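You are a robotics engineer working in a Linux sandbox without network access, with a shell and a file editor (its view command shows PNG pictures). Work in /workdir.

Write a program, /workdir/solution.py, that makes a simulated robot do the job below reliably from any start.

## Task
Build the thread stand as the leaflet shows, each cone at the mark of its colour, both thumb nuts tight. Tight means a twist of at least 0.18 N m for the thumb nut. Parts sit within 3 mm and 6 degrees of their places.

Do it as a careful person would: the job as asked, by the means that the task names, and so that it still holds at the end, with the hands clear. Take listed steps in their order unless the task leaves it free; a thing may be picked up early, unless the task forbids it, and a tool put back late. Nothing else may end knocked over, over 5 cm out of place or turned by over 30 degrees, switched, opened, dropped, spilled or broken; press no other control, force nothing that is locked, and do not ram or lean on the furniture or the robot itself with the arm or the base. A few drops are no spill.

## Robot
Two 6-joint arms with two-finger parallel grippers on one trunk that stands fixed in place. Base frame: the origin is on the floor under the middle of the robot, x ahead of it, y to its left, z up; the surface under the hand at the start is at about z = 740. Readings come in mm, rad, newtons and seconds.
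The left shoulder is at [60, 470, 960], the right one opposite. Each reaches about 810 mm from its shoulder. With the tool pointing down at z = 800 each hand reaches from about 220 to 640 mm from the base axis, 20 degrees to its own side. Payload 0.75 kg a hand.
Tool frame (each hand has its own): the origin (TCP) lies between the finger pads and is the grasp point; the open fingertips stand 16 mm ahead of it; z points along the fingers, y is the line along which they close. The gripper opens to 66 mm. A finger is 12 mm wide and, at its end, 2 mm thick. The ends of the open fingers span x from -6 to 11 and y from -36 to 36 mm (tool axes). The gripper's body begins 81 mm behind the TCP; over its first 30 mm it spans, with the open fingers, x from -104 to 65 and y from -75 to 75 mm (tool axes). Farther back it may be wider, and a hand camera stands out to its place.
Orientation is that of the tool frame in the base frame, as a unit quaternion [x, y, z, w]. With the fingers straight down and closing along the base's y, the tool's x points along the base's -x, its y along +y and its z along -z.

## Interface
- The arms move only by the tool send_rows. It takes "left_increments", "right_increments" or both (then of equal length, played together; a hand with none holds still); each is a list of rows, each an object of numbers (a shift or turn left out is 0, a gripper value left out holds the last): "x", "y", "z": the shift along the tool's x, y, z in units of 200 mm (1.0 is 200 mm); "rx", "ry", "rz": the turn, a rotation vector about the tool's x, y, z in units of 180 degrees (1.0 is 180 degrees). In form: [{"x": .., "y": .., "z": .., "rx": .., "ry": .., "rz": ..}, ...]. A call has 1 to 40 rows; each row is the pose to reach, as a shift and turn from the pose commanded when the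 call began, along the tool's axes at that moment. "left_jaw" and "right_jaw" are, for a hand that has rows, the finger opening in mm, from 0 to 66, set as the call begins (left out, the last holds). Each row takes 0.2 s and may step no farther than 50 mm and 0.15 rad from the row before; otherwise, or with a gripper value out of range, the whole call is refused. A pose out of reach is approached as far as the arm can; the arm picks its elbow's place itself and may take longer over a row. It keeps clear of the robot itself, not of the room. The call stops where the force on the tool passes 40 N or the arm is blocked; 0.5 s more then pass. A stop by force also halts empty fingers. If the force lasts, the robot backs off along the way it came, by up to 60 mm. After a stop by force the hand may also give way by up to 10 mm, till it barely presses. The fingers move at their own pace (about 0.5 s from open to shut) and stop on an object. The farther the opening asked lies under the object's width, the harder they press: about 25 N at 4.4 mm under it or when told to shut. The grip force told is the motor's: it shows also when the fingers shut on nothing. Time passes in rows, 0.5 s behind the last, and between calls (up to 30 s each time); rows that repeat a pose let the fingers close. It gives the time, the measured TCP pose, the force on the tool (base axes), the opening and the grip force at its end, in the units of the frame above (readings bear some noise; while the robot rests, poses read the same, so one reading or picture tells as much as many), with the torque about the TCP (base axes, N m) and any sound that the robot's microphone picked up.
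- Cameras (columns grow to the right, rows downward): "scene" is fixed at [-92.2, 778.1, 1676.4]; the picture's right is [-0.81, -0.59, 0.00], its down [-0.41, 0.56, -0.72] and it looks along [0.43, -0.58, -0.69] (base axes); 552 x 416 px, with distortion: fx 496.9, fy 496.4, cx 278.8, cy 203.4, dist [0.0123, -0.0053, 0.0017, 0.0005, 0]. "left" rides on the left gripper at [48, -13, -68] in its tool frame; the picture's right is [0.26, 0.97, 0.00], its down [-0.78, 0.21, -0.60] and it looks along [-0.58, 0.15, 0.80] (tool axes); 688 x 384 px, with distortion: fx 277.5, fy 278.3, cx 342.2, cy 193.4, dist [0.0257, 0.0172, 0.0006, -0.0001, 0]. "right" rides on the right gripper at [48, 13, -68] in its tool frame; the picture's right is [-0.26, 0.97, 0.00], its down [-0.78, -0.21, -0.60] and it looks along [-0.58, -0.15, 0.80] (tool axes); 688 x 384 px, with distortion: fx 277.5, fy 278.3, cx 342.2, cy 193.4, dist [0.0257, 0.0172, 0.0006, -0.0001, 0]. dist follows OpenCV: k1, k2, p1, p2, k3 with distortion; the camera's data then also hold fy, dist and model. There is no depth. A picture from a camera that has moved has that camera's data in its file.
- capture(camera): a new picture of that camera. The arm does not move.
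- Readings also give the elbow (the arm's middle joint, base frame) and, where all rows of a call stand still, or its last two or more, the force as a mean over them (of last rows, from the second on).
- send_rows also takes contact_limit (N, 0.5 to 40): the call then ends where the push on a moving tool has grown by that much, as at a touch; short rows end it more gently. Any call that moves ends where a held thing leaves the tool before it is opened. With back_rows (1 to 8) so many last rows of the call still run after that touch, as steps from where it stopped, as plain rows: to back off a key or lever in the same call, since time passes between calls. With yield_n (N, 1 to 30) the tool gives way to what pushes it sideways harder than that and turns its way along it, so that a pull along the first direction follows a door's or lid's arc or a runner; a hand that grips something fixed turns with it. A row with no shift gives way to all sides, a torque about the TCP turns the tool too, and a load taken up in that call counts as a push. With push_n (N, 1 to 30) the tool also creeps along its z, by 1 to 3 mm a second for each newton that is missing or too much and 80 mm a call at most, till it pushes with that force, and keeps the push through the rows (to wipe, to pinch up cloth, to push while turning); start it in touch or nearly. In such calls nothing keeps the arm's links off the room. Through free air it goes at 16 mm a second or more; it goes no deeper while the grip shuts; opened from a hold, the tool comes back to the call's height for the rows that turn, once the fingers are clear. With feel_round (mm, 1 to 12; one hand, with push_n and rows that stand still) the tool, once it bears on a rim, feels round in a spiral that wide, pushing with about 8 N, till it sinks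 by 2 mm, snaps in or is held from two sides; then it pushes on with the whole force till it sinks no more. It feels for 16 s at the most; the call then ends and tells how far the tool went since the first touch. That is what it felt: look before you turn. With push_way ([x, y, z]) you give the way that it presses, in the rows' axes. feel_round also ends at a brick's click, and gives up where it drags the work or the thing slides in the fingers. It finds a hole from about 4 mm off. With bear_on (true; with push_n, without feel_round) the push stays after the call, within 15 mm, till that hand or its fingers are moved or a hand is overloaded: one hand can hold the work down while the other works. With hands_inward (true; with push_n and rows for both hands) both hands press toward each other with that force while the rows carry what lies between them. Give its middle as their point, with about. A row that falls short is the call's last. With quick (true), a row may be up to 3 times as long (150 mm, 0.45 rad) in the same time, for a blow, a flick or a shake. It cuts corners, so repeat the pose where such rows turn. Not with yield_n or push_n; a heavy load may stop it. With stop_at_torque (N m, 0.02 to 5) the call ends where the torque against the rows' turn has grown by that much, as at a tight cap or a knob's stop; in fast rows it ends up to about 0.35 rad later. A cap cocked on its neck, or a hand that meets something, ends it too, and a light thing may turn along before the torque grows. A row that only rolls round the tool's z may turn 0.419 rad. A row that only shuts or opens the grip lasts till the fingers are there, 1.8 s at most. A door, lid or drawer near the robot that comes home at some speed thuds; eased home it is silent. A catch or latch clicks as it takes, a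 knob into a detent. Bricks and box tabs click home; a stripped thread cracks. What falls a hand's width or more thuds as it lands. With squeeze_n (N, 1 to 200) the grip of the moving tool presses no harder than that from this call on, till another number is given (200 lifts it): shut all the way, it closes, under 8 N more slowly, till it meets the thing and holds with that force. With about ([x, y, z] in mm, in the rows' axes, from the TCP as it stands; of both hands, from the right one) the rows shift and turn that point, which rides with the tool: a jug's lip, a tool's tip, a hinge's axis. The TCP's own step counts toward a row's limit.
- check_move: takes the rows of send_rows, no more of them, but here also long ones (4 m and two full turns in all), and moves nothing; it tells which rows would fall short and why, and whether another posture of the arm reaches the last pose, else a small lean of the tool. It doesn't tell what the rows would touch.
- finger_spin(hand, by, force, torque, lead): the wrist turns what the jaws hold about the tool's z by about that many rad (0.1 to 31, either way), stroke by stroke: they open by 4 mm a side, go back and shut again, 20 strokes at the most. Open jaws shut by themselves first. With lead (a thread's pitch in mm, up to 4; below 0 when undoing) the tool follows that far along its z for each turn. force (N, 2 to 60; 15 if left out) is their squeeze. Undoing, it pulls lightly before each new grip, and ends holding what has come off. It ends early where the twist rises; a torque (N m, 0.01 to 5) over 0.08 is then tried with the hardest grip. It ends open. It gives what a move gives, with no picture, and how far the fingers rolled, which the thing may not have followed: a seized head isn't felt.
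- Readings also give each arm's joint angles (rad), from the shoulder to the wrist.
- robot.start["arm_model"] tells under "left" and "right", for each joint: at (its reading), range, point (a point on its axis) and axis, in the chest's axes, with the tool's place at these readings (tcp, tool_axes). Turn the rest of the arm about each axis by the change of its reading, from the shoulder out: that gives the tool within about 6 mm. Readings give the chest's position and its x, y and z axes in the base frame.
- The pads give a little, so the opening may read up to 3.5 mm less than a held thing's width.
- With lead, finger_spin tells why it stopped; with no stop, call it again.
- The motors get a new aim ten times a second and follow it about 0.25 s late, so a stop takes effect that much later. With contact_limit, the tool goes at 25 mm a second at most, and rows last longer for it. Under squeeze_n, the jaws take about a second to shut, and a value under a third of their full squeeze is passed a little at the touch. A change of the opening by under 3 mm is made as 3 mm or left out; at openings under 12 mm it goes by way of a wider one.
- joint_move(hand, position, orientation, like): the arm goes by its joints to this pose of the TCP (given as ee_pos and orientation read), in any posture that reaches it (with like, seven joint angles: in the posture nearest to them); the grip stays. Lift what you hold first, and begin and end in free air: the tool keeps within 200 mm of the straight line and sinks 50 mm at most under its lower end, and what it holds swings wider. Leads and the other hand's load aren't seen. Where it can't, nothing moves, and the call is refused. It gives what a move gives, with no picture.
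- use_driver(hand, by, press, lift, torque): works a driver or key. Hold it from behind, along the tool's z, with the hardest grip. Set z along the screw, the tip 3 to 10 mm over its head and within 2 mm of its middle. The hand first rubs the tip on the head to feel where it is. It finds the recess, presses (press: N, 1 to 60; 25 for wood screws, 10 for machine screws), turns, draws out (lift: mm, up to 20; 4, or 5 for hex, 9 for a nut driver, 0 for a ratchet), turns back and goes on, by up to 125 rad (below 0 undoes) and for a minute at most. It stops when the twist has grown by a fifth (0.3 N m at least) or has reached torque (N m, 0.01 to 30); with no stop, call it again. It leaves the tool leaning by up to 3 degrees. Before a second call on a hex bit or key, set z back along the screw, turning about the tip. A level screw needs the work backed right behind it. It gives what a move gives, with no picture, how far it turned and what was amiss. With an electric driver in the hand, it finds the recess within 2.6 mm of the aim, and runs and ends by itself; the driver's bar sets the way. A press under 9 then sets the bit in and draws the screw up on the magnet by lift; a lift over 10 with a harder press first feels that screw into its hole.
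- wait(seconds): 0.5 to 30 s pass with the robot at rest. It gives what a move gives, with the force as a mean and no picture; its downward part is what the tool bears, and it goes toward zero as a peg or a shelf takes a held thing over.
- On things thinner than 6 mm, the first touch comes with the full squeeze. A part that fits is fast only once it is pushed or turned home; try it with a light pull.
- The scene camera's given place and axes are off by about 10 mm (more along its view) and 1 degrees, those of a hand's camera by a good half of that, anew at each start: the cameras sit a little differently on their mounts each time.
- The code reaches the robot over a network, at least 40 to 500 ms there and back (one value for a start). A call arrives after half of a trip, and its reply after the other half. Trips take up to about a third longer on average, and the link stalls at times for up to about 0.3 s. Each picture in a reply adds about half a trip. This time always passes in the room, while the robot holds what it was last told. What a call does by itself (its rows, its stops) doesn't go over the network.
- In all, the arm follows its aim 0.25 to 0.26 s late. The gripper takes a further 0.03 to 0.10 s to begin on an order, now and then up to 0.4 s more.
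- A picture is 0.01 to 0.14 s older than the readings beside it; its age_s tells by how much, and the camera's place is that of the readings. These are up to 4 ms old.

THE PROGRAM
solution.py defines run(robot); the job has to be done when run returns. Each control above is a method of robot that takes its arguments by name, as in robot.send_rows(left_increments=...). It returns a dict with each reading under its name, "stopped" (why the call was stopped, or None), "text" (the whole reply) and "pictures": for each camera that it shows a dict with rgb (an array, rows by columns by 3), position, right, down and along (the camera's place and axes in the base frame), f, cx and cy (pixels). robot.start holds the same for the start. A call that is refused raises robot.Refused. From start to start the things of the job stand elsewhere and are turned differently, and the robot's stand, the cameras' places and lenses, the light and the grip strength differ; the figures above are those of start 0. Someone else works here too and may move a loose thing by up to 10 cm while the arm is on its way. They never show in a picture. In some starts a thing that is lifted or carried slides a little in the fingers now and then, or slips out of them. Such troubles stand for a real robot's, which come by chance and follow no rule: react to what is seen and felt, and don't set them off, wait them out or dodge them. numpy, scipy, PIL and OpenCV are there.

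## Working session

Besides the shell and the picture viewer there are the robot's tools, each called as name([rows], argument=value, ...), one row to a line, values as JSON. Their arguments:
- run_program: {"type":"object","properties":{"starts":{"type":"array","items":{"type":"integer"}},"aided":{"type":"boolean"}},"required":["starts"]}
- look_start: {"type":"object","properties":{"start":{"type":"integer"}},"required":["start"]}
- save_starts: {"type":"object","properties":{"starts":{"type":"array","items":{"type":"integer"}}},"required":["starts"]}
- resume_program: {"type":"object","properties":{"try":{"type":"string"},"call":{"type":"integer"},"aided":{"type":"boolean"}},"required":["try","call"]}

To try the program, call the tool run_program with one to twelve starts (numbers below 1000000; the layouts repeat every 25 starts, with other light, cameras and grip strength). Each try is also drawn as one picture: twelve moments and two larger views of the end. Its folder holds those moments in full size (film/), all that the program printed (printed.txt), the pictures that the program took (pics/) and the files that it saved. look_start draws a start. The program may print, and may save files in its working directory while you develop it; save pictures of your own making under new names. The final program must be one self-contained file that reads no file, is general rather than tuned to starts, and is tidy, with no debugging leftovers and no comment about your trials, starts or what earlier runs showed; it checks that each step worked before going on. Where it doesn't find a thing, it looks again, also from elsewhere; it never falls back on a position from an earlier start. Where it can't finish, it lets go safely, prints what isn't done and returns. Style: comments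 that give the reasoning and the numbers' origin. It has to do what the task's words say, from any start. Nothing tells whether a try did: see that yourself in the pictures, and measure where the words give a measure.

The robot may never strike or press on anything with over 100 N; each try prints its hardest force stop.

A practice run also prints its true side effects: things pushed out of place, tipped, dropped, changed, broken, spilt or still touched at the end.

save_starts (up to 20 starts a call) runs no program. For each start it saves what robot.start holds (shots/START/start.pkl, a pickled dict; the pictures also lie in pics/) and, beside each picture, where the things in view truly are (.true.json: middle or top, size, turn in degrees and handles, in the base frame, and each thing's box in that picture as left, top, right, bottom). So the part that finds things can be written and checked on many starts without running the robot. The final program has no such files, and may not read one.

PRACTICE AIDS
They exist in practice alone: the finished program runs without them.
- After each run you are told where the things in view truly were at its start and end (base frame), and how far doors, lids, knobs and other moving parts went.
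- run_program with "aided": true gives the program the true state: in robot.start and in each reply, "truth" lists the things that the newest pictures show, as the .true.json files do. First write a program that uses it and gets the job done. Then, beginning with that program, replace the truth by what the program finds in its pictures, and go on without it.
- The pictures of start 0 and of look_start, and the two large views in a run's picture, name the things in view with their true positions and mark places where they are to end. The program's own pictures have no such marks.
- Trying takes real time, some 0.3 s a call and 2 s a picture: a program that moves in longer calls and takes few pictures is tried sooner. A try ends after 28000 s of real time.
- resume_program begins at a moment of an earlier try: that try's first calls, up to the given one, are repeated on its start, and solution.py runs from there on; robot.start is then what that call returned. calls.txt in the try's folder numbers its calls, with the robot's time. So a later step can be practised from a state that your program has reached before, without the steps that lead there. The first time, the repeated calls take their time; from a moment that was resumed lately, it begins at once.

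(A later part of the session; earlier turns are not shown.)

View /workdir/runs/008_start1/film.png

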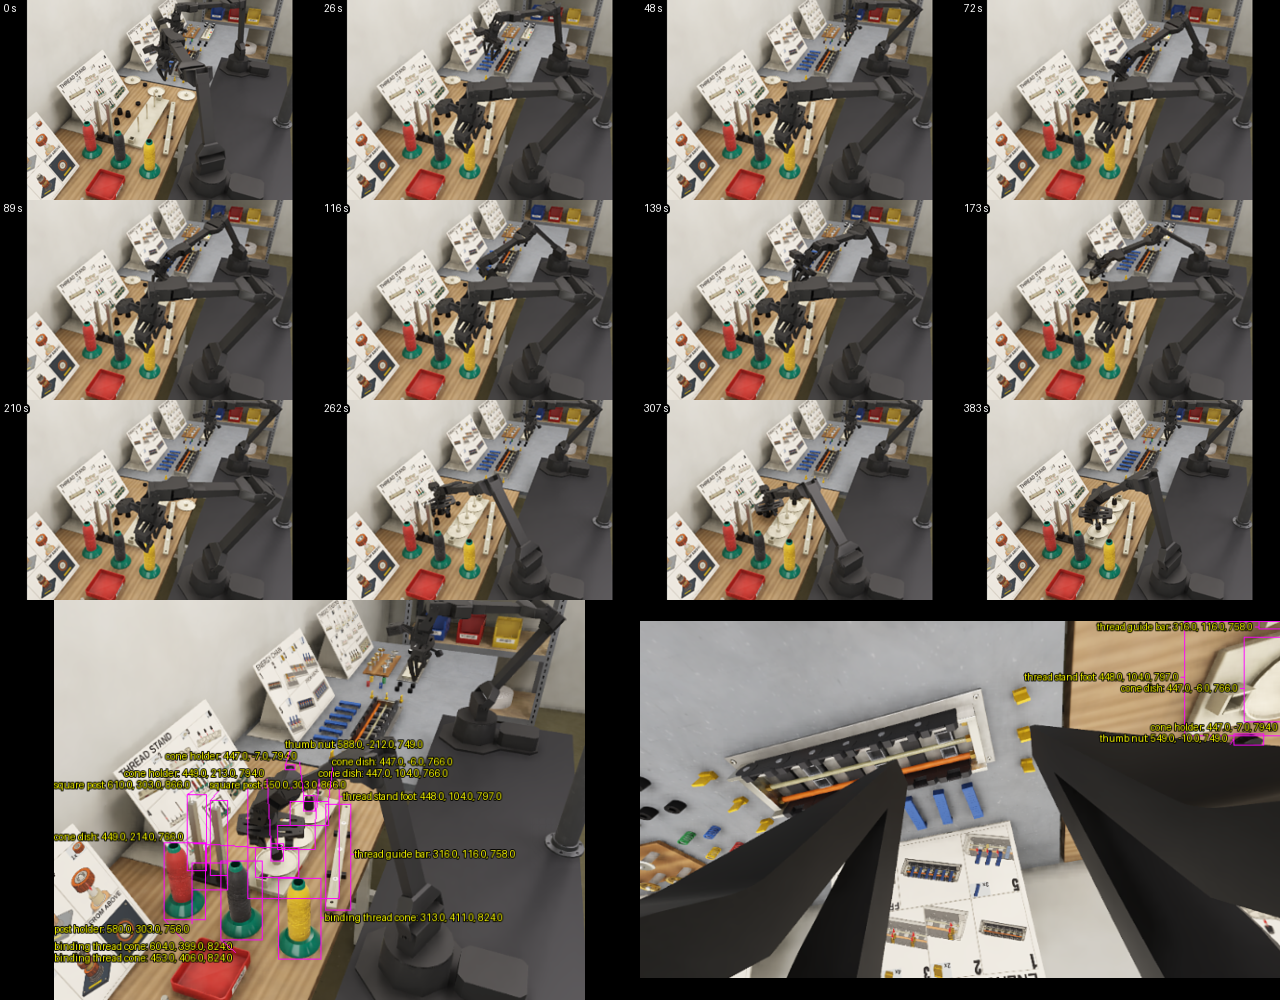

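```bash
cd /workdir && wc -l src/*.py tools/*.py && cat src/a_geometry.py src/b_shapes.py
```

```text
   152 src/a_geometry.py
   298 src/b_shapes.py
   192 src/c_vision.py
    66 src/d_belief.py
   162 src/e_arm.py
   318 src/f_world.py
   194 src/g_plan.py
   175 src/h_job.py
    52 tools/base.py
    56 tools/batch.py
    18 tools/boxes.py
    64 tools/cal.py
    30 tools/dev.py
    33 tools/devlib.py
    93 tools/devrun.py
    58 tools/dims.py
    18 tools/e1.py
    18 tools/e2.py
    27 tools/e3.py
    28 tools/e4.py
    37 tools/fakesim.py
    54 tools/fit_fingers.py
    25 tools/fit_fingers2.py
    64 tools/fit_fingers3.py
    22 tools/ident.py
    44 tools/ident2.py
    22 tools/layouts.py
    16 tools/mont.py
    34 tools/off.py
    29 tools/offplan.py
    24 tools/offsurvey.py
    92 tools/sfm.py
    13 tools/snaps.py
  2528 total
import itertools

import cv2
import numpy as np
from scipy.sparse.csgraph import dijkstra
from scipy.spatial.distance import cdist
from scipy.spatial.transform import Rotation


# ----------------------------------------------------------------------------
# Poses and the arm's kinematics.  Lengths are mm, angles rad, poses 4 x 4.
# ----------------------------------------------------------------------------

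TABLE_Z = 740.0
UP = np.array([0.0, 0.0, 1.0])
DEG = np.pi / 180

# Link lengths and joint ranges as robot.start["arm_model"] gives them.  Elbow and
# wrist stay bent a little: straight (0.196 and 0 rad), they would lose a freedom.
UPPER_ARM = np.array([59.55, 0.0, 300.0])
FOREARM = 300.0
WRIST_TO_TCP = 199.8
JOINT_LOW = np.array([-3.054, -1.815, 0.27, -3.054, 0.12, -3.054])
JOINT_HIGH = np.array([3.054, 1.222, 3.107, 3.054, 2.199, 3.054])


def unit(v):
    return v / np.maximum(np.linalg.norm(v, axis=-1, keepdims=True), 1e-12)


def wrap(angle, period=2 * np.pi):
    return (angle + period / 2) % period - period / 2


def turn(axis, angle):
    """Rotation matrices about base axis 0, 1 or 2; angle may be an array."""
    c, s = np.cos(angle), np.sin(angle)
    i, j = (axis + 1) % 3, (axis + 2) % 3
    R = np.zeros(np.shape(angle) + (3, 3))
    R[..., axis, axis] = 1
    R[..., i, i], R[..., i, j], R[..., j, i], R[..., j, j] = c, -s, s, c
    return R


def pose(p=(0, 0, 0), R=np.eye(3)):
    p, R = np.asarray(p, float), np.asarray(R)
    T = np.zeros(np.broadcast_shapes(p.shape[:-1], R.shape[:-2]) + (4, 4))
    T[..., :3, :3], T[..., :3, 3], T[..., 3, 3] = R, p, 1
    return T


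def inverse(T):
    Rt = np.swapaxes(T[..., :3, :3], -1, -2)
    return pose(-(Rt @ T[..., :3, 3:])[..., 0], Rt)


def apply(T, points):
    return np.asarray(points, float) @ np.swapaxes(T[..., :3, :3], -1, -2) + (
        T[:3, 3] if T.ndim == 2 else T[..., None, :3, 3])


def twist(v):
    """The pose that lies a small shift v[:3] and turn v[3:] from the origin."""
    return pose(v[:3], Rotation.from_rotvec(v[3:]).as_matrix())


def untwist(T):
    return np.r_[T[:3, 3], Rotation.from_matrix(T[:3, :3]).as_rotvec()]


def adjoint(T):
    """Carries a twist from the frame T to the frame in which T is given."""
    R = T[:3, :3]
    return np.block([[R, np.cross(T[:3, 3], R.T).T], [np.zeros((3, 3)), R]])


def shifted(T, by):
    return pose(T[..., :3, 3] + by, T[..., :3, :3])


def raised(T, height):
    return shifted(T, np.multiply.outer(height, UP))


def backed(T, distance):
    """A tool pose, drawn back along its fingers."""
    return T @ pose(np.multiply.outer(distance, -UP))


def standing(x, y, z, yaw=0.0):
    return pose(np.stack(np.broadcast_arrays(x, y, z), -1), turn(2, yaw))


def yaw_of(T):
    return np.arctan2(T[1, 0], T[0, 0])


def tilt_of(T):
    return np.arccos(np.clip(T[2, 2], -1, 1))


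def leaning(azimuth, lean):
    """Tool axes with the closing line level and the fingers pointing down,
    leaned toward the azimuth.  The camera is on the side they lean away from."""
    return turn(2, azimuth) @ turn(1, np.pi - np.asarray(lean))


def link_poses(q):
    """Elbow, wrist and tool pose in the shoulder's frame, for joint angles (..., 6)."""
    upper = turn(2, q[..., 0]) @ turn(1, q[..., 1])
    fore = upper @ turn(1, q[..., 2])
    tool = fore @ turn(2, q[..., 3]) @ turn(1, q[..., 4]) @ turn(2, q[..., 5])
    elbow = upper @ UPPER_ARM
    wrist = elbow + FOREARM * fore[..., 2]
    return elbow, wrist, pose(wrist + WRIST_TO_TCP * tool[..., 2], tool)


def forward(q):
    return link_poses(q)[2]


def joints_for(T):
    """Joint angles for tool poses in the shoulder's frame, with the wrist pitched
    down.  Beyond the reach the arm comes out straight, which is out of range."""
    w = T[..., :3, 3] - WRIST_TO_TCP * T[..., :3, 2]
    upper, crank = np.linalg.norm(UPPER_ARM), np.arctan2(UPPER_ARM[0], UPPER_ARM[2])
    bend = np.arccos(np.clip(((w * w).sum(-1) - upper ** 2 - FOREARM ** 2) / (2 * upper * FOREARM), -1, 1))
    waist = np.arctan2(w[..., 1], w[..., 0])
    shoulder = (np.arctan2(np.hypot(w[..., 0], w[..., 1]), w[..., 2]) - crank
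                - np.arctan2(FOREARM * np.sin(bend), upper + FOREARM * np.cos(bend)))
    fore = turn(2, waist) @ turn(1, shoulder + bend + crank)
    M = np.swapaxes(fore, -1, -2) @ T[..., :3, :3]
    return np.stack([waist, shoulder, bend + crank, np.arctan2(M[..., 1, 2], M[..., 0, 2]),
                     np.arccos(np.clip(M[..., 2, 2], -1, 1)),
                     np.arctan2(M[..., 2, 1], -M[..., 2, 0])], -1)


def in_range(q, margin=0.0):
    return ((q > JOINT_LOW + margin) & (q < JOINT_HIGH - margin)).all(-1)


def jacobian(q):
    """The tool's twist, in its own frame, for each joint's turn."""
    moved = inverse(forward(q)) @ forward(q + 1e-4 * np.eye(6))
    return np.c_[moved[:, :3, 3], Rotation.from_matrix(moved[:, :3, :3]).as_rotvec()].T / 1e-4


def polyline(corners, count):
    """count points on each leg of a line through the corners, with the last corner."""
    corners = np.asarray(corners, float)
    legs = [np.linspace(a, b, count, endpoint=False) for a, b in zip(corners, corners[1:])]
    return np.vstack(legs + [corners[-1:]])
# ----------------------------------------------------------------------------
# Shapes: the edges that a camera can find on a part, and its solid bodies.
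# ----------------------------------------------------------------------------

# How a face differs from what lies across its edge, as weights on R, G, B.
# White parts beat the wood most in blue, green ones fall short of it in red.
WHITE = (0.0, 0.2, 0.8)
LIT = (0.33, 0.34, 0.33)
DARK = (-0.45, -0.4, -0.15)
GREEN = (-1.0, 0.0, 0.0)
ANY = (0.0, 0.0, 0.0)       # a change of colour, either way


class Shape:
    """Edges are kept as samples.  Each lies between a main face and a second
    one.  It is an outline where one of them is seen and a crease where both are."""

    def __init__(self):
        self.parts = []         # sampled edges
        self.flanks = []        # cone flanks, whose outline depends on the view
        self.boxes = []         # (low corner, high corner)
        self.drums = []         # (x, y, z low, z high, r low, r high)

    def add_edge(self, points, tangent, main, second, outline, crease):
        n = len(points)
        looks = [np.full(3, np.nan) if look is None else look for look in (outline, crease)]
        self.parts.append([np.broadcast_to(np.asarray(a, float), (n, 3))
                           for a in (points, tangent, main, second, *looks)])

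    def line(self, a, b, main, second, outline, crease=None, step=4.0):
        a, b = np.array(a, float), np.array(b, float)
        n = int(np.clip(round(np.linalg.norm(b - a) / step), 4, 48))
        t = np.linspace(0.5, n - 0.5, n)[:, None] / n * 0.9 + 0.05
        self.add_edge(a + t * (b - a), unit(b - a), unit(np.array(main, float)),
                      unit(np.array(second, float)), outline, crease)

    def ring(self, r, z, main, second, outline, crease=None, at=(0, 0), n=24):
        """A level circle; the faces' normals are given as (outward, upward).
        Each quarter counts as an edge of its own."""
        for a in np.split((np.arange(n) + 0.5) * 2 * np.pi / n, 4):
            out = np.c_[np.cos(a), np.sin(a), 0 * a]
            self.add_edge(r * out + (*at, z), np.cross(UP, out), unit(main[0] * out + main[1] * UP),
                          unit(second[0] * out + second[1] * UP), outline, crease)

    def frame(self, half_x, half_y, z, up, outline, crease=None, at=(0, 0), hole=False, step=4.0):
        """The four edges of a level face that looks up (1) or down (-1), or of a hole in it."""
        corners = np.array([(1, 1), (-1, 1), (-1, -1), (1, -1), (1, 1)]) * (half_x, half_y)
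        for a, b in zip(corners, corners[1:]):
            wall = unit(np.r_[a + b, 0.0]) * (-1 if hole else 1)
            self.line((*(a + at), z), (*(b + at), z), up * UP, wall, outline, crease, step)

    def uprights(self, half_x, half_y, low, high, outline, crease, at=(0, 0), step=4.0):
        for sx, sy in ((1, 1), (-1, 1), (-1, -1), (1, -1)):
            x, y = at[0] + sx * half_x, at[1] + sy * half_y
            self.line((x, y, low), (x, y, high), (sx, 0, 0), (0, sy, 0), outline, crease, step)

    def drum(self, low, high, r_low, r_high, look=None, at=(0, 0), n=6):
        self.drums.append((*at, low, high, r_low, r_high))
        if look is not None:
            self.flanks.append((*at, low, high, r_low, r_high, look, n))

    def box(self, half_x, half_y, low, high, at=(0, 0)):
        self.boxes.append((np.array([at[0] - half_x, at[1] - half_y, low]),
                           np.array([at[0] + half_x, at[1] + half_y, high])))

    def edges(self, eye):
        """The samples as seen from eye: points, tangents, a direction into the
        face that is seen, its look (NaN if the edge is hidden) and edge numbers."""
        points, tangent, main, second, outline, crease = (np.vstack(a) for a in zip(*self.parts))
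        group = np.repeat(np.arange(len(self.parts)), [len(p[0]) for p in self.parts])
        ray = unit(eye - points)
        facing = np.c_[(main * ray).sum(1), (second * ray).sum(1)]
        sees_main, sees_second = (facing > 0.02).T
        # A face seen nearly edge-on puts two edges too close together to tell apart.
        look = np.where((sees_main & sees_second)[:, None], crease, outline)
        look[~(sees_main | sees_second)] = np.nan
        own, other = (np.where(sees_main[:, None], a, b) for a, b in ((main, second), (second, main)))
        into = unit((own * other).sum(1)[:, None] * own - other)
        found = [(points, tangent, into, look, group)]
        for x, y, low, high, r_low, r_high, look, n in self.flanks:
            slope = (r_high - r_low) / (high - low)
            cosine = (r_low + slope * (eye[2] - low)) / max(np.hypot(eye[0] - x, eye[1] - y), 1e-6)
            z = np.linspace(low, high, 2 * n + 1)[1::2, None]
            for way in (1, -1):
                a = np.arctan2(eye[1] - y, eye[0] - x) + way * np.arccos(np.clip(cosine, -1, 1))
                out = np.array([np.cos(a), np.sin(a), 0])
                found.append(((x, y, 0) + (r_low + slope * (z - low)) * out + z * UP,
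                              np.tile(unit(UP + slope * out), (n, 1)), np.tile(-out, (n, 1)),
                              np.tile(look if abs(cosine) < 0.97 else (np.nan,) * 3, (n, 1)),
                              np.full(n, len(self.parts) + len(found))))
        return [np.concatenate(a) for a in zip(*found)]

    def hides(self, eye, points, margin):
        """Whether the body, grown by margin, cuts the lines from eye to points."""
        way = points - eye
        way = np.where(np.abs(way) < 1e-9, 1e-9, way)
        end = 1 - 1.5 / np.linalg.norm(way, axis=1)     # an edge does not hide itself
        hidden = np.zeros(len(points), bool)
        for low, high in self.boxes:
            a, b = (low - margin - eye) / way, (high + margin - eye) / way
            hidden |= np.maximum(np.minimum(a, b).max(1), 0) < np.minimum(np.maximum(a, b).min(1), end)
        for x, y, low, high, r_low, r_high in self.drums:
            a, b = (low - margin - eye[2]) / way[:, 2], (high + margin - eye[2]) / way[:, 2]
            start, stop = np.maximum(np.minimum(a, b), 0), np.minimum(np.maximum(a, b), end)
            slope = (r_high - r_low) / (high - low)
            r, dr, off = r_low + margin + slope * (eye[2] - low), slope * way[:, 2], eye[:2] - (x, y)
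            square = (way[:, :2] ** 2).sum(1) - dr ** 2
            linear = way[:, :2] @ off - r * dr
            nearest = np.clip(-linear / np.where(square > 1e-9, square, 1e-9), start, np.maximum(stop, start))
            inside = [square * t * t + 2 * linear * t + off @ off - r * r < 0 for t in (start, stop, nearest)]
            hidden |= (start < stop) & np.any(inside, 0)
        return hidden

    def distance(self, points):
        """From points (n x 3) to the nearest solid body; below 0 inside it."""
        beyond = [np.maximum(low - points, points - high) for low, high in self.boxes]
        for x, y, low, high, r_low, r_high in self.drums:
            radius = np.interp(points[:, 2], (low, high), (r_low, r_high))
            slant = (high - low) / np.hypot(high - low, r_high - r_low)
            beyond.append(np.c_[(np.hypot(points[:, 0] - x, points[:, 1] - y) - radius) * slant,
                                np.maximum(low - points[:, 2], points[:, 2] - high)])
        return np.min([np.linalg.norm(np.maximum(b, 0), axis=1) + np.minimum(b.max(1), 0) for b in beyond], 0)

    def hulls(self):
        """For each solid body, the points whose convex hull it is."""
        circle = turn(2, np.arange(12) * np.pi / 6)[:, :, 0]
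        return ([np.array(list(itertools.product(*zip(low, high)))) for low, high in self.boxes]
                + [np.vstack([r_low * circle + (x, y, low), r_high * circle + (x, y, high)])
                   for x, y, low, high, r_low, r_high in self.drums])


# The parts, measured in calibrated close-ups.  Each stands on z = 0 with its middle
# on the z axis; the foot's and the bar's length lies along y.
SPINDLES = (110.0, 0.0, -110.0)
SOCKETS = (187.0, -187.0)
PLATE_TOP, SOCKET_TOP, SPINDLE_TOP = 14.2, 38.8, 115.0
HUB_TOP, HOLDER_TOP, NUT_TOP = 20.5, 33.8, 18.3
POST_SHOULDER, POST_TOP = 215.0, 237.0
BAR_TOP, REST_TOP, RACK_FLOOR = 7.8, 14.0, 8.0
RACK_SLOTS = (30.0, -30.0)
TOP, BOTTOM, OUTSIDE, INSIDE = (0, 1), (0, -1), (1, 0), (-1, 0)


def foot_shape():
    s = Shape()
    s.box(57.9, 204.8, 0, PLATE_TOP)
    s.frame(57.9, 204.8, PLATE_TOP, 1, WHITE, WHITE, step=6)
    s.frame(57.9, 204.8, 4.3, -1, WHITE, step=9)
    for y in SPINDLES:
        s.drum(PLATE_TOP, SPINDLE_TOP - 2, 4, 4, ANY, (0, y), n=12)
        s.ring(3.2, SPINDLE_TOP - 1, TOP, OUTSIDE, WHITE, None, (0, y), n=8)
        for way in (1, -1):     # the ends of the colour mark on the front face
            end = y + 22 * way
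            s.line((-57.9, end, 6.3), (-57.9, end, 12.2), (-1, 0, 0), (0.1, -way, 0), WHITE, WHITE, step=10)
    for y in SOCKETS:
        s.box(14, 14, PLATE_TOP, SOCKET_TOP - 3, (0, y))
        s.frame(9.5, 9.5, SOCKET_TOP - 2.5, 1, None, LIT, (0, y), hole=True, step=3)
    return s


def dish_shape():
    s = Shape()
    s.drum(0, 3, 52.5, 52.5)
    s.drum(3, HUB_TOP, 10.5, 10.5)
    s.ring(53.7, 7.9, TOP, (1, -0.3), WHITE, WHITE, n=72)
    s.ring(10.5, HUB_TOP, TOP, OUTSIDE, None, LIT)
    s.ring(4.3, HUB_TOP, TOP, INSIDE, LIT, LIT, n=16)
    return s


def holder_shape():
    s = Shape()
    s.drum(0, 12, 14, 14, DARK, n=3)
    s.drum(12, HOLDER_TOP, 14, 10.8, DARK)
    s.ring(14, 0, BOTTOM, OUTSIDE, DARK)
    s.ring(14, 12, (1, 0.2), OUTSIDE, DARK)
    s.ring(10.8, HOLDER_TOP, TOP, (1, 0.2), DARK, LIT)
    s.ring(3.9, HOLDER_TOP, TOP, INSIDE, LIT, LIT, n=12)
    return s


def nut_shape():
    s = Shape()
    s.drum(0, 6, 8, 8)
    s.drum(6, NUT_TOP, 13.7, 13.7, DARK, n=4)
    s.ring(8, 0, BOTTOM, OUTSIDE, DARK, n=16)
    s.ring(13.4, 6, BOTTOM, OUTSIDE, DARK)
    s.ring(13.4, NUT_TOP, TOP, OUTSIDE, DARK, LIT)
    s.ring(2.9, NUT_TOP, TOP, INSIDE, LIT, LIT, n=12)
    return s


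def post_shape():
    s = Shape()
    s.box(8, 8, 0, POST_SHOULDER)
    s.drum(POST_SHOULDER, POST_TOP - 1, 2.8, 2.8, ANY, n=5)
    for low, high in ((2, 70), (70, 140), (140, POST_SHOULDER)):
        s.uprights(8, 8, low, high, ANY, ANY, step=6)
    s.frame(8, 8, 0, -1, ANY, step=3)
    s.frame(8, 8, POST_SHOULDER, 1, ANY, ANY, step=3)
    return s


def cone_shape():
    s = Shape()
    s.drum(0.3, 32, 46, 25.4, GREEN)
    s.drum(32, 141, 23.4, 23.4, ANY, n=14)
    s.drum(141, 164, 23.4, 15)
    s.drum(164, 174, 13.5, 11.3, GREEN, n=3)
    s.ring(46, 0.3, (1, 1), BOTTOM, GREEN, n=48)
    s.ring(9.2, 173.7, TOP, INSIDE, LIT, LIT, n=16)
    return s


def bar_shape():
    s = Shape()
    s.box(12, 201.9, 0, BAR_TOP)
    s.frame(12, 201.9, BAR_TOP, 1, WHITE, WHITE)
    s.frame(12, 201.9, 0, -1, WHITE, step=8)
    for y in SOCKETS:
        s.ring(3.4, BAR_TOP, TOP, INSIDE, WHITE, WHITE, (0, y), n=12)
    for y in SPINDLES:
        s.ring(2, BAR_TOP, TOP, INSIDE, WHITE, WHITE, (0, y), n=8)
    return s


def rack_shape():
    """The black block in which the posts wait."""
    s = Shape()
    s.box(52, 22, 0, RACK_FLOOR)
    s.frame(52, 22, RACK_FLOOR, 1, DARK)
    s.frame(52, 22, 0, -1, DARK)
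    for x in RACK_SLOTS:
        s.box(14, 14, RACK_FLOOR, 32, (x, 0))
    return s


def rests_shape():
    """The two black blocks on which the bar waits."""
    s = Shape()
    for y in (70, -70):
        s.box(24, 16, 0, REST_TOP, (0, y))
    return s


def leaflet_shape():
    """An A3 sheet that leans back by 28 degrees from its lower edge; its body is a stair."""
    s = Shape()
    face, top = turn(1, 28 * DEG) @ (-1, 0, 0), turn(1, 28 * DEG) @ (0, 0, 297)
    s.line((0, -210, 1), (0, 210, 1), face, -UP, WHITE, step=10)
    for y in (210, -210):
        s.line((0, y, 1), top / 2 + (0, y, 0), face, (40, y, 0), ANY, ANY, step=10)
    for x, _, z in np.arange(6)[:, None] / 6 * top:
        s.box(80 - x / 2, 210, z, z + top[2] / 6, (82 + x / 2, 0))
    return s


def surroundings_shape():
    """What to keep clear of, measured from the middle of the leaflet's lower edge."""
    s = Shape()
    for x, y, top in (((-410, 600), (-2000, 2000), 0),          # the bench
                      ((-900, -460), (-2000, 2000), 95),        # the robot's platform
                      ((200, 600), (-2000, 2000), 900),         # the wall
                      ((-265, -115), (385, 540), 30),           # the left neighbour's tray,
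                      ((-410, 0), (480, 1500), 40),             # small parts,
                      ((-280, 0), (540, 1500), 140),            # work
                      ((-45, 200), (385, 1500), 300),           # and leaflet
                      ((-410, 200), (-1500, -420), 60),         # the right neighbour's parts
                      ((-20, 200), (-1500, -480), 300)):        # and leaflet
        s.box(np.ptp(x) / 2, np.ptp(y) / 2, -200, top, (np.mean(x), np.mean(y)))
    return s


def fingers_shape(gap):
    """The fingers' outline in the tool frame, as the hand's camera sees it."""
    s = Shape()
    for way in (1, -1):
        g = way * gap / 2
        s.line((8.1, g, 16), (-1.8, g, 16), (0, -way, 0), (0, 0, 1), DARK, step=1.5)
        s.line((-1.8, g, 16), (-21.9, g + 5.55 * way, -40), (0, -way, 0), (-1, 0, 0.25), DARK, step=2.5)
        s.line((8.1, g + 1.9 * way, 16), (14.4, g + 15.9 * way, -16), (1, 0, 0.25), (0, way, 0.4), DARK, step=1.5)
    return s


def hand_spheres(gap):
    """Spheres (x, y, z, r) that fill the hand, in the tool frame.  The sizes follow the
    task's figures and pictures of one hand by the other."""
    g = gap / 2
    rods = [[(0, 0, -105, 27), (0, 0, -200, 34)],                   # motor and wrist
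            [(-45, 0, -115, 14), (-80, 0, -110, 28)],               # bracket with its box
            [(54, -14, -76, 14), (54, 14, -76, 14)],                # camera
            [(-8, -48, -84, 19), (-8, 48, -84, 19)], [(6, -48, -84, 19), (6, 48, -84, 19)]]     # rail
    for way in (1, -1):
        for x in (-13, 10):
            rods.append([(x / 4 + 2, way * (g + 9), -10, 7), (x, way * (g + 17), -45, 12),
                         (x, way * (g + 22), -72, 15)])
        rods.append([(3, way * (g + 1), 16, 0), (3, way * (g + 4), 2, 0)])    # the tips, as points
    return np.vstack([polyline(rod, max(1, round(np.linalg.norm(np.subtract(*rod[:2])) / 22))) for rod in rods])
```

```bash
cd /workdir && cat src/c_vision.py src/d_belief.py
```

```text
# ----------------------------------------------------------------------------
# Fitting a shape's edges to one picture.
# ----------------------------------------------------------------------------

class Samples:
    """Edge samples in a picture: pixel, unit normal into the face seen, look,
    weight, depth, and the pixel's change for a twist of the part (n x 2 x 6)."""

    def __init__(self, uv, normal, look, group, depth, motion):
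        self.uv, self.normal, self.look, self.depth, self.motion = uv, normal, look, depth, motion
        self.across = np.einsum("nij,ni->nj", motion, normal)
        self.group = np.unique(group, return_inverse=True)[1]
        # Samples closer than about 2 px share their noise, and all samples of one
        # edge share its bias (blur, shadow, rounded corners: 0.25 px and 0.2 mm).
        self.count = np.bincount(self.group)[self.group]
        length = np.array([np.ptp(uv[self.group == g], axis=0).max() for g in range(self.group.max() + 1)])
        self.free = np.minimum(self.count, 1 + length[self.group] / 2)
        self.share = np.sqrt(self.free) / self.count    # an edge counts with the root of its length
        self.share[(look == 0).all(1)] *= 0.6           # an edge of either sign is met by chance more often


class View:
    """One picture with its lens."""

    def __init__(self, picture):
        self.rgb = cv2.GaussianBlur(picture["rgb"].astype(np.float32), (0, 0), 0.7)
        self.height, self.width = self.rgb.shape[:2]
        self.focal = np.array([picture["f"], picture.get("fy", picture["f"])])
        self.centre = np.array([picture["cx"], picture["cy"]])
        self.dist = np.asarray(picture.get("dist", np.zeros(5)), float)
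        self.clear = np.ones((self.height, self.width), np.uint8)   # 0 where the own fingers are
        # Contrast is judged against the picture's own brightness.
        self.gain = 170.0 / max(np.percentile(self.rgb[::4, ::4].mean(2), 85), 40.0)

    def pixels(self, points):
        """Camera-frame points to pixels, with OpenCV's distortion model."""
        xy = points[..., :2] / np.maximum(points[..., 2:], 1e-3)
        x, y = xy[..., 0], xy[..., 1]
        r = np.minimum(x * x + y * y, 4.0)
        k1, k2, p1, p2, k3 = self.dist
        radial = 1 + r * (k1 + r * (k2 + r * k3))
        return self.centre + self.focal * np.stack([x * radial + 2 * p1 * x * y + p2 * (r + 2 * x * x),
                                                    y * radial + p1 * (r + 2 * y * y) + 2 * p2 * x * y], -1)

    def shows(self, uv, border=3):
        u, v = np.round(np.clip(uv, -1, 1e4)).astype(int).T
        inside = (u >= border) & (u < self.width - border) & (v >= border) & (v < self.height - border)
        return (inside & (self.clear[np.where(inside, v, 0), np.where(inside, u, 0)] > 0)).T

    def colours(self, uv):
        flat = np.clip(uv, -1, 1e4).reshape(-1, 2).astype(np.float32)
        rows = -(-len(flat) // 1024)                    # remap takes at most 32767 a side
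        grid = np.resize(flat, (rows, 1024, 2))
        out = cv2.remap(self.rgb, grid, None, cv2.INTER_LINEAR, borderMode=cv2.BORDER_REPLICATE)
        return out.reshape(-1, 3)[:len(flat)].reshape(uv.shape[:-1] + (3,))

    def samples(self, shape, T, hidden=None):
        """The edges of a shape at pose T (camera frame) that this picture can show."""
        eye = inverse(T)[:3, 3]
        points, tangent, into, look, group = shape.edges(eye)
        seen = apply(T, points)
        keep = np.flatnonzero(~np.isnan(look[:, 0]) & (seen[:, 2] > 15) & self.shows(self.pixels(seen)))
        keep = keep[~shape.hides(eye, points[keep], -0.4)]
        if hidden is not None and len(keep):
            keep = keep[~hidden(seen[keep])]
        if len(keep) < 6:
            return None
        points, seen, uv = points[keep], seen[keep], self.pixels(seen[keep])
        shift = np.stack([self.pixels(seen + 0.01 * axis) - uv for axis in T[:3, :3].T], -1) / 0.01
        along = unit(np.einsum("nij,nj->ni", shift, tangent[keep]))
        normal = np.c_[-along[:, 1], along[:, 0]]
        normal *= np.where(np.einsum("nij,nj,ni->n", shift, into[keep], normal) < 0, -1, 1)[:, None]
        motion = np.concatenate([shift, np.cross(points[:, None], shift)], -1)
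        return Samples(uv, normal, look[keep], group[keep], seen[:, 2], motion)

    def strength(self, step, look):
        """0 to 1: how well a colour step per pixel agrees with an edge's look.
        The cameras' grain alone gives steps of up to about 1.5."""
        step = step * self.gain
        size = np.where((look == 0).all(-1), np.sqrt((step * step).mean(-1)), (step * look).sum(-1))
        return np.maximum(size - 1.5, 0) / (np.abs(size) + 5), size

    def profiles(self, s, reach, pitch):
        """Edge strength along each sample's normal, from -reach to reach pixels."""
        t = np.arange(-np.ceil(reach / pitch) - 1, np.ceil(reach / pitch) + 2) * pitch
        line = s.uv[:, None] + t[:, None] * s.normal[:, None]
        side = (s.normal[:, ::-1] * (-1, 1))[:, None]
        colour = sum(self.colours(line + k * side) for k in (-1, 0, 1)) / 3
        strength, size = self.strength((colour[:, 2:] - colour[:, :-2]) / (2 * pitch), s.look[:, None])
        return t[1:-1], strength * self.shows(line[:, 1:-1], 1), size

    def slide(self, s, root, prior):
        """The best twist among those that mainly shift the part in the picture."""
        to_shift = s.motion.mean(0) @ root
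        reach = np.minimum(3.5 * np.linalg.norm(to_shift, axis=1), 120)
        pitch = max(1.5, np.sqrt(reach.prod()) / 30)
        grid = np.stack(np.meshgrid(*(np.arange(-(r // pitch), r // pitch + 1) * pitch for r in reach)), -1)
        z = grid.reshape(-1, 2) @ np.linalg.pinv(to_shift, 1e-3).T
        z = z[(z * z).sum(1) < 3.6 ** 2]
        few = np.unique(np.linspace(0, len(s.uv) - 1, 70).astype(int))
        uv = s.uv[few] + np.einsum("nij,hj->hni", s.motion[few] @ root, z)
        width = max(1.5, pitch)
        step = (self.colours(uv + width * s.normal[few]) - self.colours(uv - width * s.normal[few])) / 4
        strength = np.where(self.shows(uv), self.strength(step, s.look[few])[0], 0.2)
        return z[np.argmax(strength @ s.share[few] * len(s.uv) / len(few) - prior * (z * z).sum(1))]

    def shake(self, s, root, start, spread, prior):
        """Cross-entropy search over all six freedoms, on ever sharper edge profiles."""
        across = s.across @ root
        reach = np.clip(3 * np.sqrt(np.einsum("ni,ij,nj->n", across, spread, across)).max(), 4, 45)
        t, strength, _ = self.profiles(s, reach, 1.0)
        strength = strength.astype(np.float32)
        random, mean = np.random.default_rng(0), np.zeros(6)
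        for _ in range(8):
            size = np.sqrt(np.einsum("ni,ij,nj->n", across, spread, across).mean())
            if size < 0.5:
                break
            wide = 2 * int(size / 3) + 1
            soft = cv2.blur(cv2.dilate(strength, np.ones((1, wide), np.uint8)), (wide, 1))
            z = mean + random.standard_normal((700, 6)) @ matrix_root(spread).T
            index = np.clip(np.round(z @ across.T - t[0]), 0, len(t) - 1).astype(int)
            score = soft[np.arange(len(across)), index] @ s.share - prior * ((start + z) ** 2).sum(1)
            best = z[np.argsort(-score)[:25]]
            mean, spread = best.mean(0), 1.3 * np.cov(best.T) + 0.03 * spread
        return start + mean

    def nearest_edges(self, s, reach):
        """For each sample the offset to the likeliest edge near it, and its strength."""
        t, strength, size = self.profiles(s, reach + 1, 0.5)
        peak = (size[:, 1:-1] >= size[:, :-2]) & (size[:, 1:-1] > size[:, 2:])
        score = np.where(peak, strength[:, 1:-1] * np.exp(-2 * (t[1:-1] / reach) ** 2), 0)
        rows, k = np.arange(len(score)), score.argmax(1) + 1
        before, at, after = size[rows, k - 1], size[rows, k], size[rows, k + 1]
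        offset = t[k] + np.clip(0.25 * (before - after) / np.minimum(before - 2 * at + after, -1e-6), -0.5, 0.5)
        return offset, strength[rows, k] * (score.max(1) > 0)

    def fit(self, shape, T, covariance, hidden=None):
        """Fits a shape that is expected at T, with this covariance of its twist."""
        root, prior = matrix_root(covariance), 0.15
        s = self.samples(shape, T, hidden)
        if s is None:
            return None
        z, spread = np.zeros(6), np.eye(6)
        to_shift = s.motion.mean(0) @ root
        rest = np.eye(6) - np.linalg.pinv(to_shift, 1e-3) @ to_shift
        wobble, unslid = (np.sqrt(((s.across @ root @ m) ** 2).sum(1).mean()) for m in (spread, rest))
        if wobble > 2 and wobble > 2.5 * unslid:
            z = self.slide(s, root, prior)
            spread = rest + (np.eye(6) - rest) * (max(1.0, unslid) / wobble) ** 2
            s = self.samples(shape, T @ twist(root @ z), hidden)
        if s is not None and wobble > 0.8:
            z = self.shake(s, root, z, spread, prior)
        for reach in (3.0, 2.2, 2.0):
            s = self.samples(shape, T @ twist(root @ z), hidden)
            if s is None:
                return None
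            offset, strength = self.nearest_edges(s, reach)
            noise = 0.2 * s.count / s.free + s.count * (0.25 ** 2 + (0.2 * self.focal[0] / s.depth) ** 2)
            across, step = s.across @ root, np.zeros(6)
            for _ in range(4):
                miss = offset - across @ step
                weight = np.minimum(2 * strength, 1) / (1 + (2.5 * miss / reach) ** 2) ** 2 / noise
                step = np.linalg.solve(across.T @ (weight[:, None] * across) + np.eye(6),
                                       across.T @ (weight * offset) - z)
            z = z + step
        found = np.minimum(3 * strength, 1) * np.exp(-(miss / 1.3) ** 2)
        return Fit(T @ twist(root @ z), s, weight, offset - across @ step, found)


class Fit:
    """pose: in the camera frame.  information, pull: the normal equations of a twist
    from it.  support: the share of the edges found.  amount: how much edge was in view."""

    def __init__(self, T, samples, weight, miss, found):
        self.pose, self.samples, self.found = T, samples, found
        self.information = samples.across.T @ (weight[:, None] * samples.across)
        self.pull = samples.across.T @ (weight * miss)
        self.amount = samples.share.sum()
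        self.support = found @ samples.share / self.amount

    def pull_from(self, T):
        return self.pull + self.information @ untwist(inverse(T) @ self.pose)

    def evidence(self, T, covariance):
        """The log likelihood of the edges found, were the part at T with this covariance."""
        pull, widening = self.pull_from(T), np.eye(6) + self.information @ covariance
        return (pull @ covariance @ np.linalg.solve(widening, pull) - np.linalg.slogdet(widening)[1]) / 2


def matrix_root(covariance):
    values, vectors = np.linalg.eigh(covariance)
    return vectors * np.sqrt(np.maximum(values, 1e-14))
# ----------------------------------------------------------------------------
# What is known of all poses: one extended Kalman filter.
# ----------------------------------------------------------------------------

def spread(shift=0.0, lift=0.0, tilt=0.0, yaw=0.0):
    """The covariance of a twist: deviations in mm along and across z, and in degrees."""
    return np.diag([shift, shift, lift, tilt * DEG, tilt * DEG, yaw * DEG]) ** 2


class Belief:
    """The joint covariance of the errors of all frames.  The arms' calibration is
    part of it, so every picture of a known part also improves that."""

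    def __init__(self):
        self.frames = []
        self.covariance = np.zeros((0, 0))

    def enrol(self, frame):
        self.frames.append(frame)
        self.covariance = np.pad(self.covariance, (0, 6))
        return slice(len(self.covariance) - 6, len(self.covariance))

    def update(self, H, information, pull, noise):
        """Takes in normal equations for the twist H @ errors + noise."""
        reach = self.covariance @ H.T
        gain = reach @ np.linalg.inv(np.eye(6) + information @ (H @ reach + noise))
        step = gain @ pull
        self.covariance -= gain @ information @ reach.T
        self.covariance = (self.covariance + self.covariance.T) / 2
        for frame in self.frames:
            frame.correct(step[frame.block])


class Frame:
    """A pose relative to a parent frame (None: the room), with its error in the filter."""

    def __init__(self, belief, parent, local, covariance):
        self.belief, self.block = belief, belief.enrol(self)
        self.put(parent, local, covariance)

    def put(self, parent, local, covariance):
        """Sets the frame anew and forgets what was known of it."""
        self.parent, self.local, self.prior = parent, local, covariance
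        self.belief.covariance[self.block] = self.belief.covariance[:, self.block] = 0
        self.loosen(covariance)

    def loosen(self, covariance):
        self.belief.covariance[self.block, self.block] += covariance

    def correct(self, step):
        self.local = self.local @ twist(step)

    def locate(self, parent=None):
        """The pose in the room, and its twist for each error of the filter."""
        if parent is None:
            parent = self.parent.locate() if self.parent else (np.eye(4), np.zeros((6, len(self.belief.covariance))))
        J = adjoint(inverse(self.local)) @ parent[1]
        J[:, self.block] += np.eye(6)
        return parent[0] @ self.local, J

    @property
    def pose(self):
        return self.parent.pose @ self.local if self.parent else self.local

    def rides_on(self, other):
        return self is other or self.parent is not None and self.parent.rides_on(other)
```

```bash
cd /workdir && cat src/e_arm.py
```

```text
# ----------------------------------------------------------------------------
# One arm: where its tool truly is, and how to get it to a pose.
# ----------------------------------------------------------------------------

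class Trouble(Exception):
    """A step did not work; the job may try it again."""


# The true tool follows the readings to 0.3 mm once the shoulder's place, the
# joints' zeros and the camera's mount are known.  Their spreads follow the task's
# figures: some millimetres and 2 to 6 degrees, and a good half of 10 mm and 1 degree.
SHOULDER_SPREAD = spread(6, 3, 0.4)
ZERO_SPREAD = np.diag([0.015, 0.010, 0.012, 0.035, 0.035, 0.030]) ** 2
MOUNT_SPREAD = spread(3.5, 6.5, 0.6, 0.8)
READING_NOISE = spread(0.2, 0.2, 0.06, 0.06)

# By friction and sag a joint rests off its command: by the first row after it turned
# forward, by the second after it turned back (rad).  Each free move refines these.
JOINT_LAG = np.array([[-0.003, 0.006, -0.006, -0.003, -0.003, -0.004],
                      [0.003, 0.038, 0.010, 0.003, 0.008, 0.004]])

FULL_GAP = 66.0


class Arm(Frame):
    """The tool's frame.  Its six errors in the filter are the joints' zeros."""

    def __init__(self, robot, side, belief):
        self.robot, self.side = robot, side
        self.shoulder = pose(np.add(robot.start["chest position"], robot.start["arm_model"][side]["point"][1]))
        super().__init__(belief, Frame(belief, None, self.shoulder, SHOULDER_SPREAD), None, ZERO_SPREAD)
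        self.zeros = np.zeros(6)
        self.read(robot.start)
        picture = robot.start["pictures"][side]
        axes = Rotation.from_matrix(np.array([picture[axis] for axis in ("right", "down", "along")]).T)
        mount = inverse(self.shoulder @ forward(self.q)) @ pose(picture["position"], axes.as_matrix())
        self.camera = Frame(belief, self, mount, MOUNT_SPREAD)
        self.aim, self.aim_known = self.q, False    # the commanded joint angles
        self.lag = JOINT_LAG.copy()
        self.load = None                            # the part in the fingers

    def correct(self, step):
        self.zeros = self.zeros + step

    def locate(self, q=None):
        q = (self.q if q is None else q) + self.zeros
        shoulder, J = self.parent.locate()
        J = adjoint(inverse(forward(q))) @ J
        J[:, self.block] += jacobian(q)
        return shoulder @ forward(q), J

    @property
    def pose(self):
        return self.tool(self.q)

    def tool(self, q):
        """The true tool poses at these joint readings."""
        return self.parent.pose @ forward(q + self.zeros)

    def joints(self, T):
        """The joint readings at which the tool truly is at these poses."""
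        return joints_for(inverse(self.parent.pose) @ T) - self.zeros

    def spheres(self, q, gap, loaded=False):
        """Centres (..., n, 3) and radii of the spheres that fill the arm, and its load too."""
        elbow, wrist, tool = link_poses(q + self.zeros)
        hand = hand_spheres(gap)
        if loaded and self.load:
            hand = np.vstack([hand, np.insert(apply(self.load.local, self.load.kind.outline), 3, 2.0, 1)])
        links = np.moveaxis(polyline([elbow / 2, elbow, (elbow + wrist) / 2, wrist], 4), 0, -2)
        centres = np.concatenate([apply(tool, hand[:, :3]), links], -2)
        return apply(self.parent.pose, centres), np.r_[hand[:, 3], polyline([[45], [55], [35], [35]], 4)[:, 0]]

    def read(self, reply):
        reading = {key[len(self.side) + 1:]: value for key, value in reply.items() if key.startswith(self.side)}
        T = pose(reading["ee_pos"], Rotation.from_quat(reading["orientation"]).as_matrix())
        self.q = joints_for(inverse(self.shoulder) @ T)
        self.gap, self.grip_force = reading["finger_gap"], reading["gripper_force"]
        self.force, self.torque = np.array(reading["wrist_force"]), np.array(reading["wrist_torque"])

    def find_aim(self):
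        """Rows count from the commanded pose, which a reading does not tell.  At the
        start and after a stop, a joint move to about the present pose fixes it."""
        if not self.aim_known:
            self.aim = np.clip(self.q - self.lag.mean(0), JOINT_LOW, JOINT_HIGH)
            T = self.shoulder @ forward(self.aim)
            self.read(self.robot.joint_move(hand=self.side, position=T[:3, 3].tolist(),
                                            orientation=Rotation.from_matrix(T[:3, :3]).as_quat().tolist()))
            self.aim_known = True

    def send(self, aims, jaw=None, **options):
        """Commands these joint angles row by row.  Gives the reason if the call stops."""
        rows = []
        for before, after in zip([self.aim, *aims], aims):     # a row may take 50 mm and 0.15 rad
            step = untwist(inverse(forward(before)) @ forward(after))
            count = int(max(np.linalg.norm(step[:3]) / 46, np.linalg.norm(step[3:]) / 0.14)) + 1
            rows += list(np.linspace(before, after, count + 1)[1:])
        if jaw is not None:
            options[self.side + "_jaw"] = float(jaw)
        while rows:
            back = inverse(forward(self.aim))
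            steps = np.array([untwist(back @ forward(q)) for q in rows[:40]])
            count = max(1, np.logical_and.accumulate(np.linalg.norm(steps[:, 3:], axis=1) < 2.8).sum())
            steps = steps[:count] / np.repeat([200, np.pi], 3)
            options[self.side + "_increments"] = [dict(zip(("x", "y", "z", "rx", "ry", "rz"), step))
                                                  for step in steps.tolist()]
            reply = self.robot.send_rows(**options)
            self.read(reply)
            self.aim, rows = rows[count - 1], rows[count:]
            if reply["stopped"]:
                self.aim, self.aim_known = self.q - self.lag.mean(0), False
                return reply["stopped"]
        return None

    def follow(self, path, free=True, hold=0, jaw=None, **options):
        """Moves the joints along a path, one row a point.  Each joint's command leads
        it by its friction.  A move that may touch something teaches nothing of that."""
        lag, last, run, aims = self.q - self.aim, self.q, np.zeros(6), []
        for q in path:
            lag = np.clip(lag - 4 * (q - last), *self.lag)      # the lead turns round within a short way
            run = np.clip(run + q - last, -0.015, 0.015)
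            aims.append(np.clip(q - lag, JOINT_LOW - 0.05, JOINT_HIGH))
            last = q
        self.loosen(np.eye(6) * 3e-7 * np.abs(last - self.q).max())     # what the calibration leaves out
        stopped = self.send(aims + aims[-1:] * hold, jaw, **options)
        if stopped and free:
            raise Trouble(f"the {self.side} arm was stopped: {stopped}")
        if free and self.aim_known:
            lag = np.clip(self.q - self.aim, 2.5 * JOINT_LAG[0] - 0.02, 1.5 * JOINT_LAG[1] + 0.01)
            self.lag += 0.5 * (lag - self.lag) * np.array([run > 0.012, run < -0.012])
            self.lag = np.array([np.minimum(self.lag[0], lag), np.maximum(self.lag[1], lag)])
        return stopped

    def line(self, goal, step):
        """Joint angles along the straight way to a pose, step mm apart at most."""
        start = self.pose
        way = untwist(inverse(start) @ goal)
        count = int(max(np.linalg.norm(way[:3]), 200 * np.linalg.norm(way[3:])) / step) + 1
        path = self.joints(np.array([start @ twist(way * k / count) for k in range(1, count + 1)]))
        if not in_range(path, -0.03).all() or np.abs(np.diff([self.q, *path], axis=0)).max() > 1:
            raise Trouble(f"the {self.side} arm cannot go straight to {goal[:3, 3].round()}")
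        return path

    def glide(self, goal, step=8.0, **options):
        return self.follow(self.line(goal, step), **options)

    def miss(self, goal, point):
        """How far a point of the tool is from its place at the goal, in the room's axes."""
        return apply(self.pose, point) - apply(goal, point)

    def settle(self, goal, point, tolerance, height=1.5, tries=8):
        """Corrects until the point is within tolerance sideways and within height upward.
        The joints stick and slip by about a millimetre, so this may take a few goes."""
        for _ in range(tries):
            miss = self.miss(goal, point)
            if np.hypot(*miss[:2]) < tolerance and abs(miss[2]) < height:
                break
            self.glide(goal)

    def set_jaw(self, gap, squeeze=200.0):
        """Opens or shuts the fingers and waits for them."""
        self.send([self.aim] * (5 if squeeze < 200 else 2), gap, squeeze_n=float(squeeze))
```

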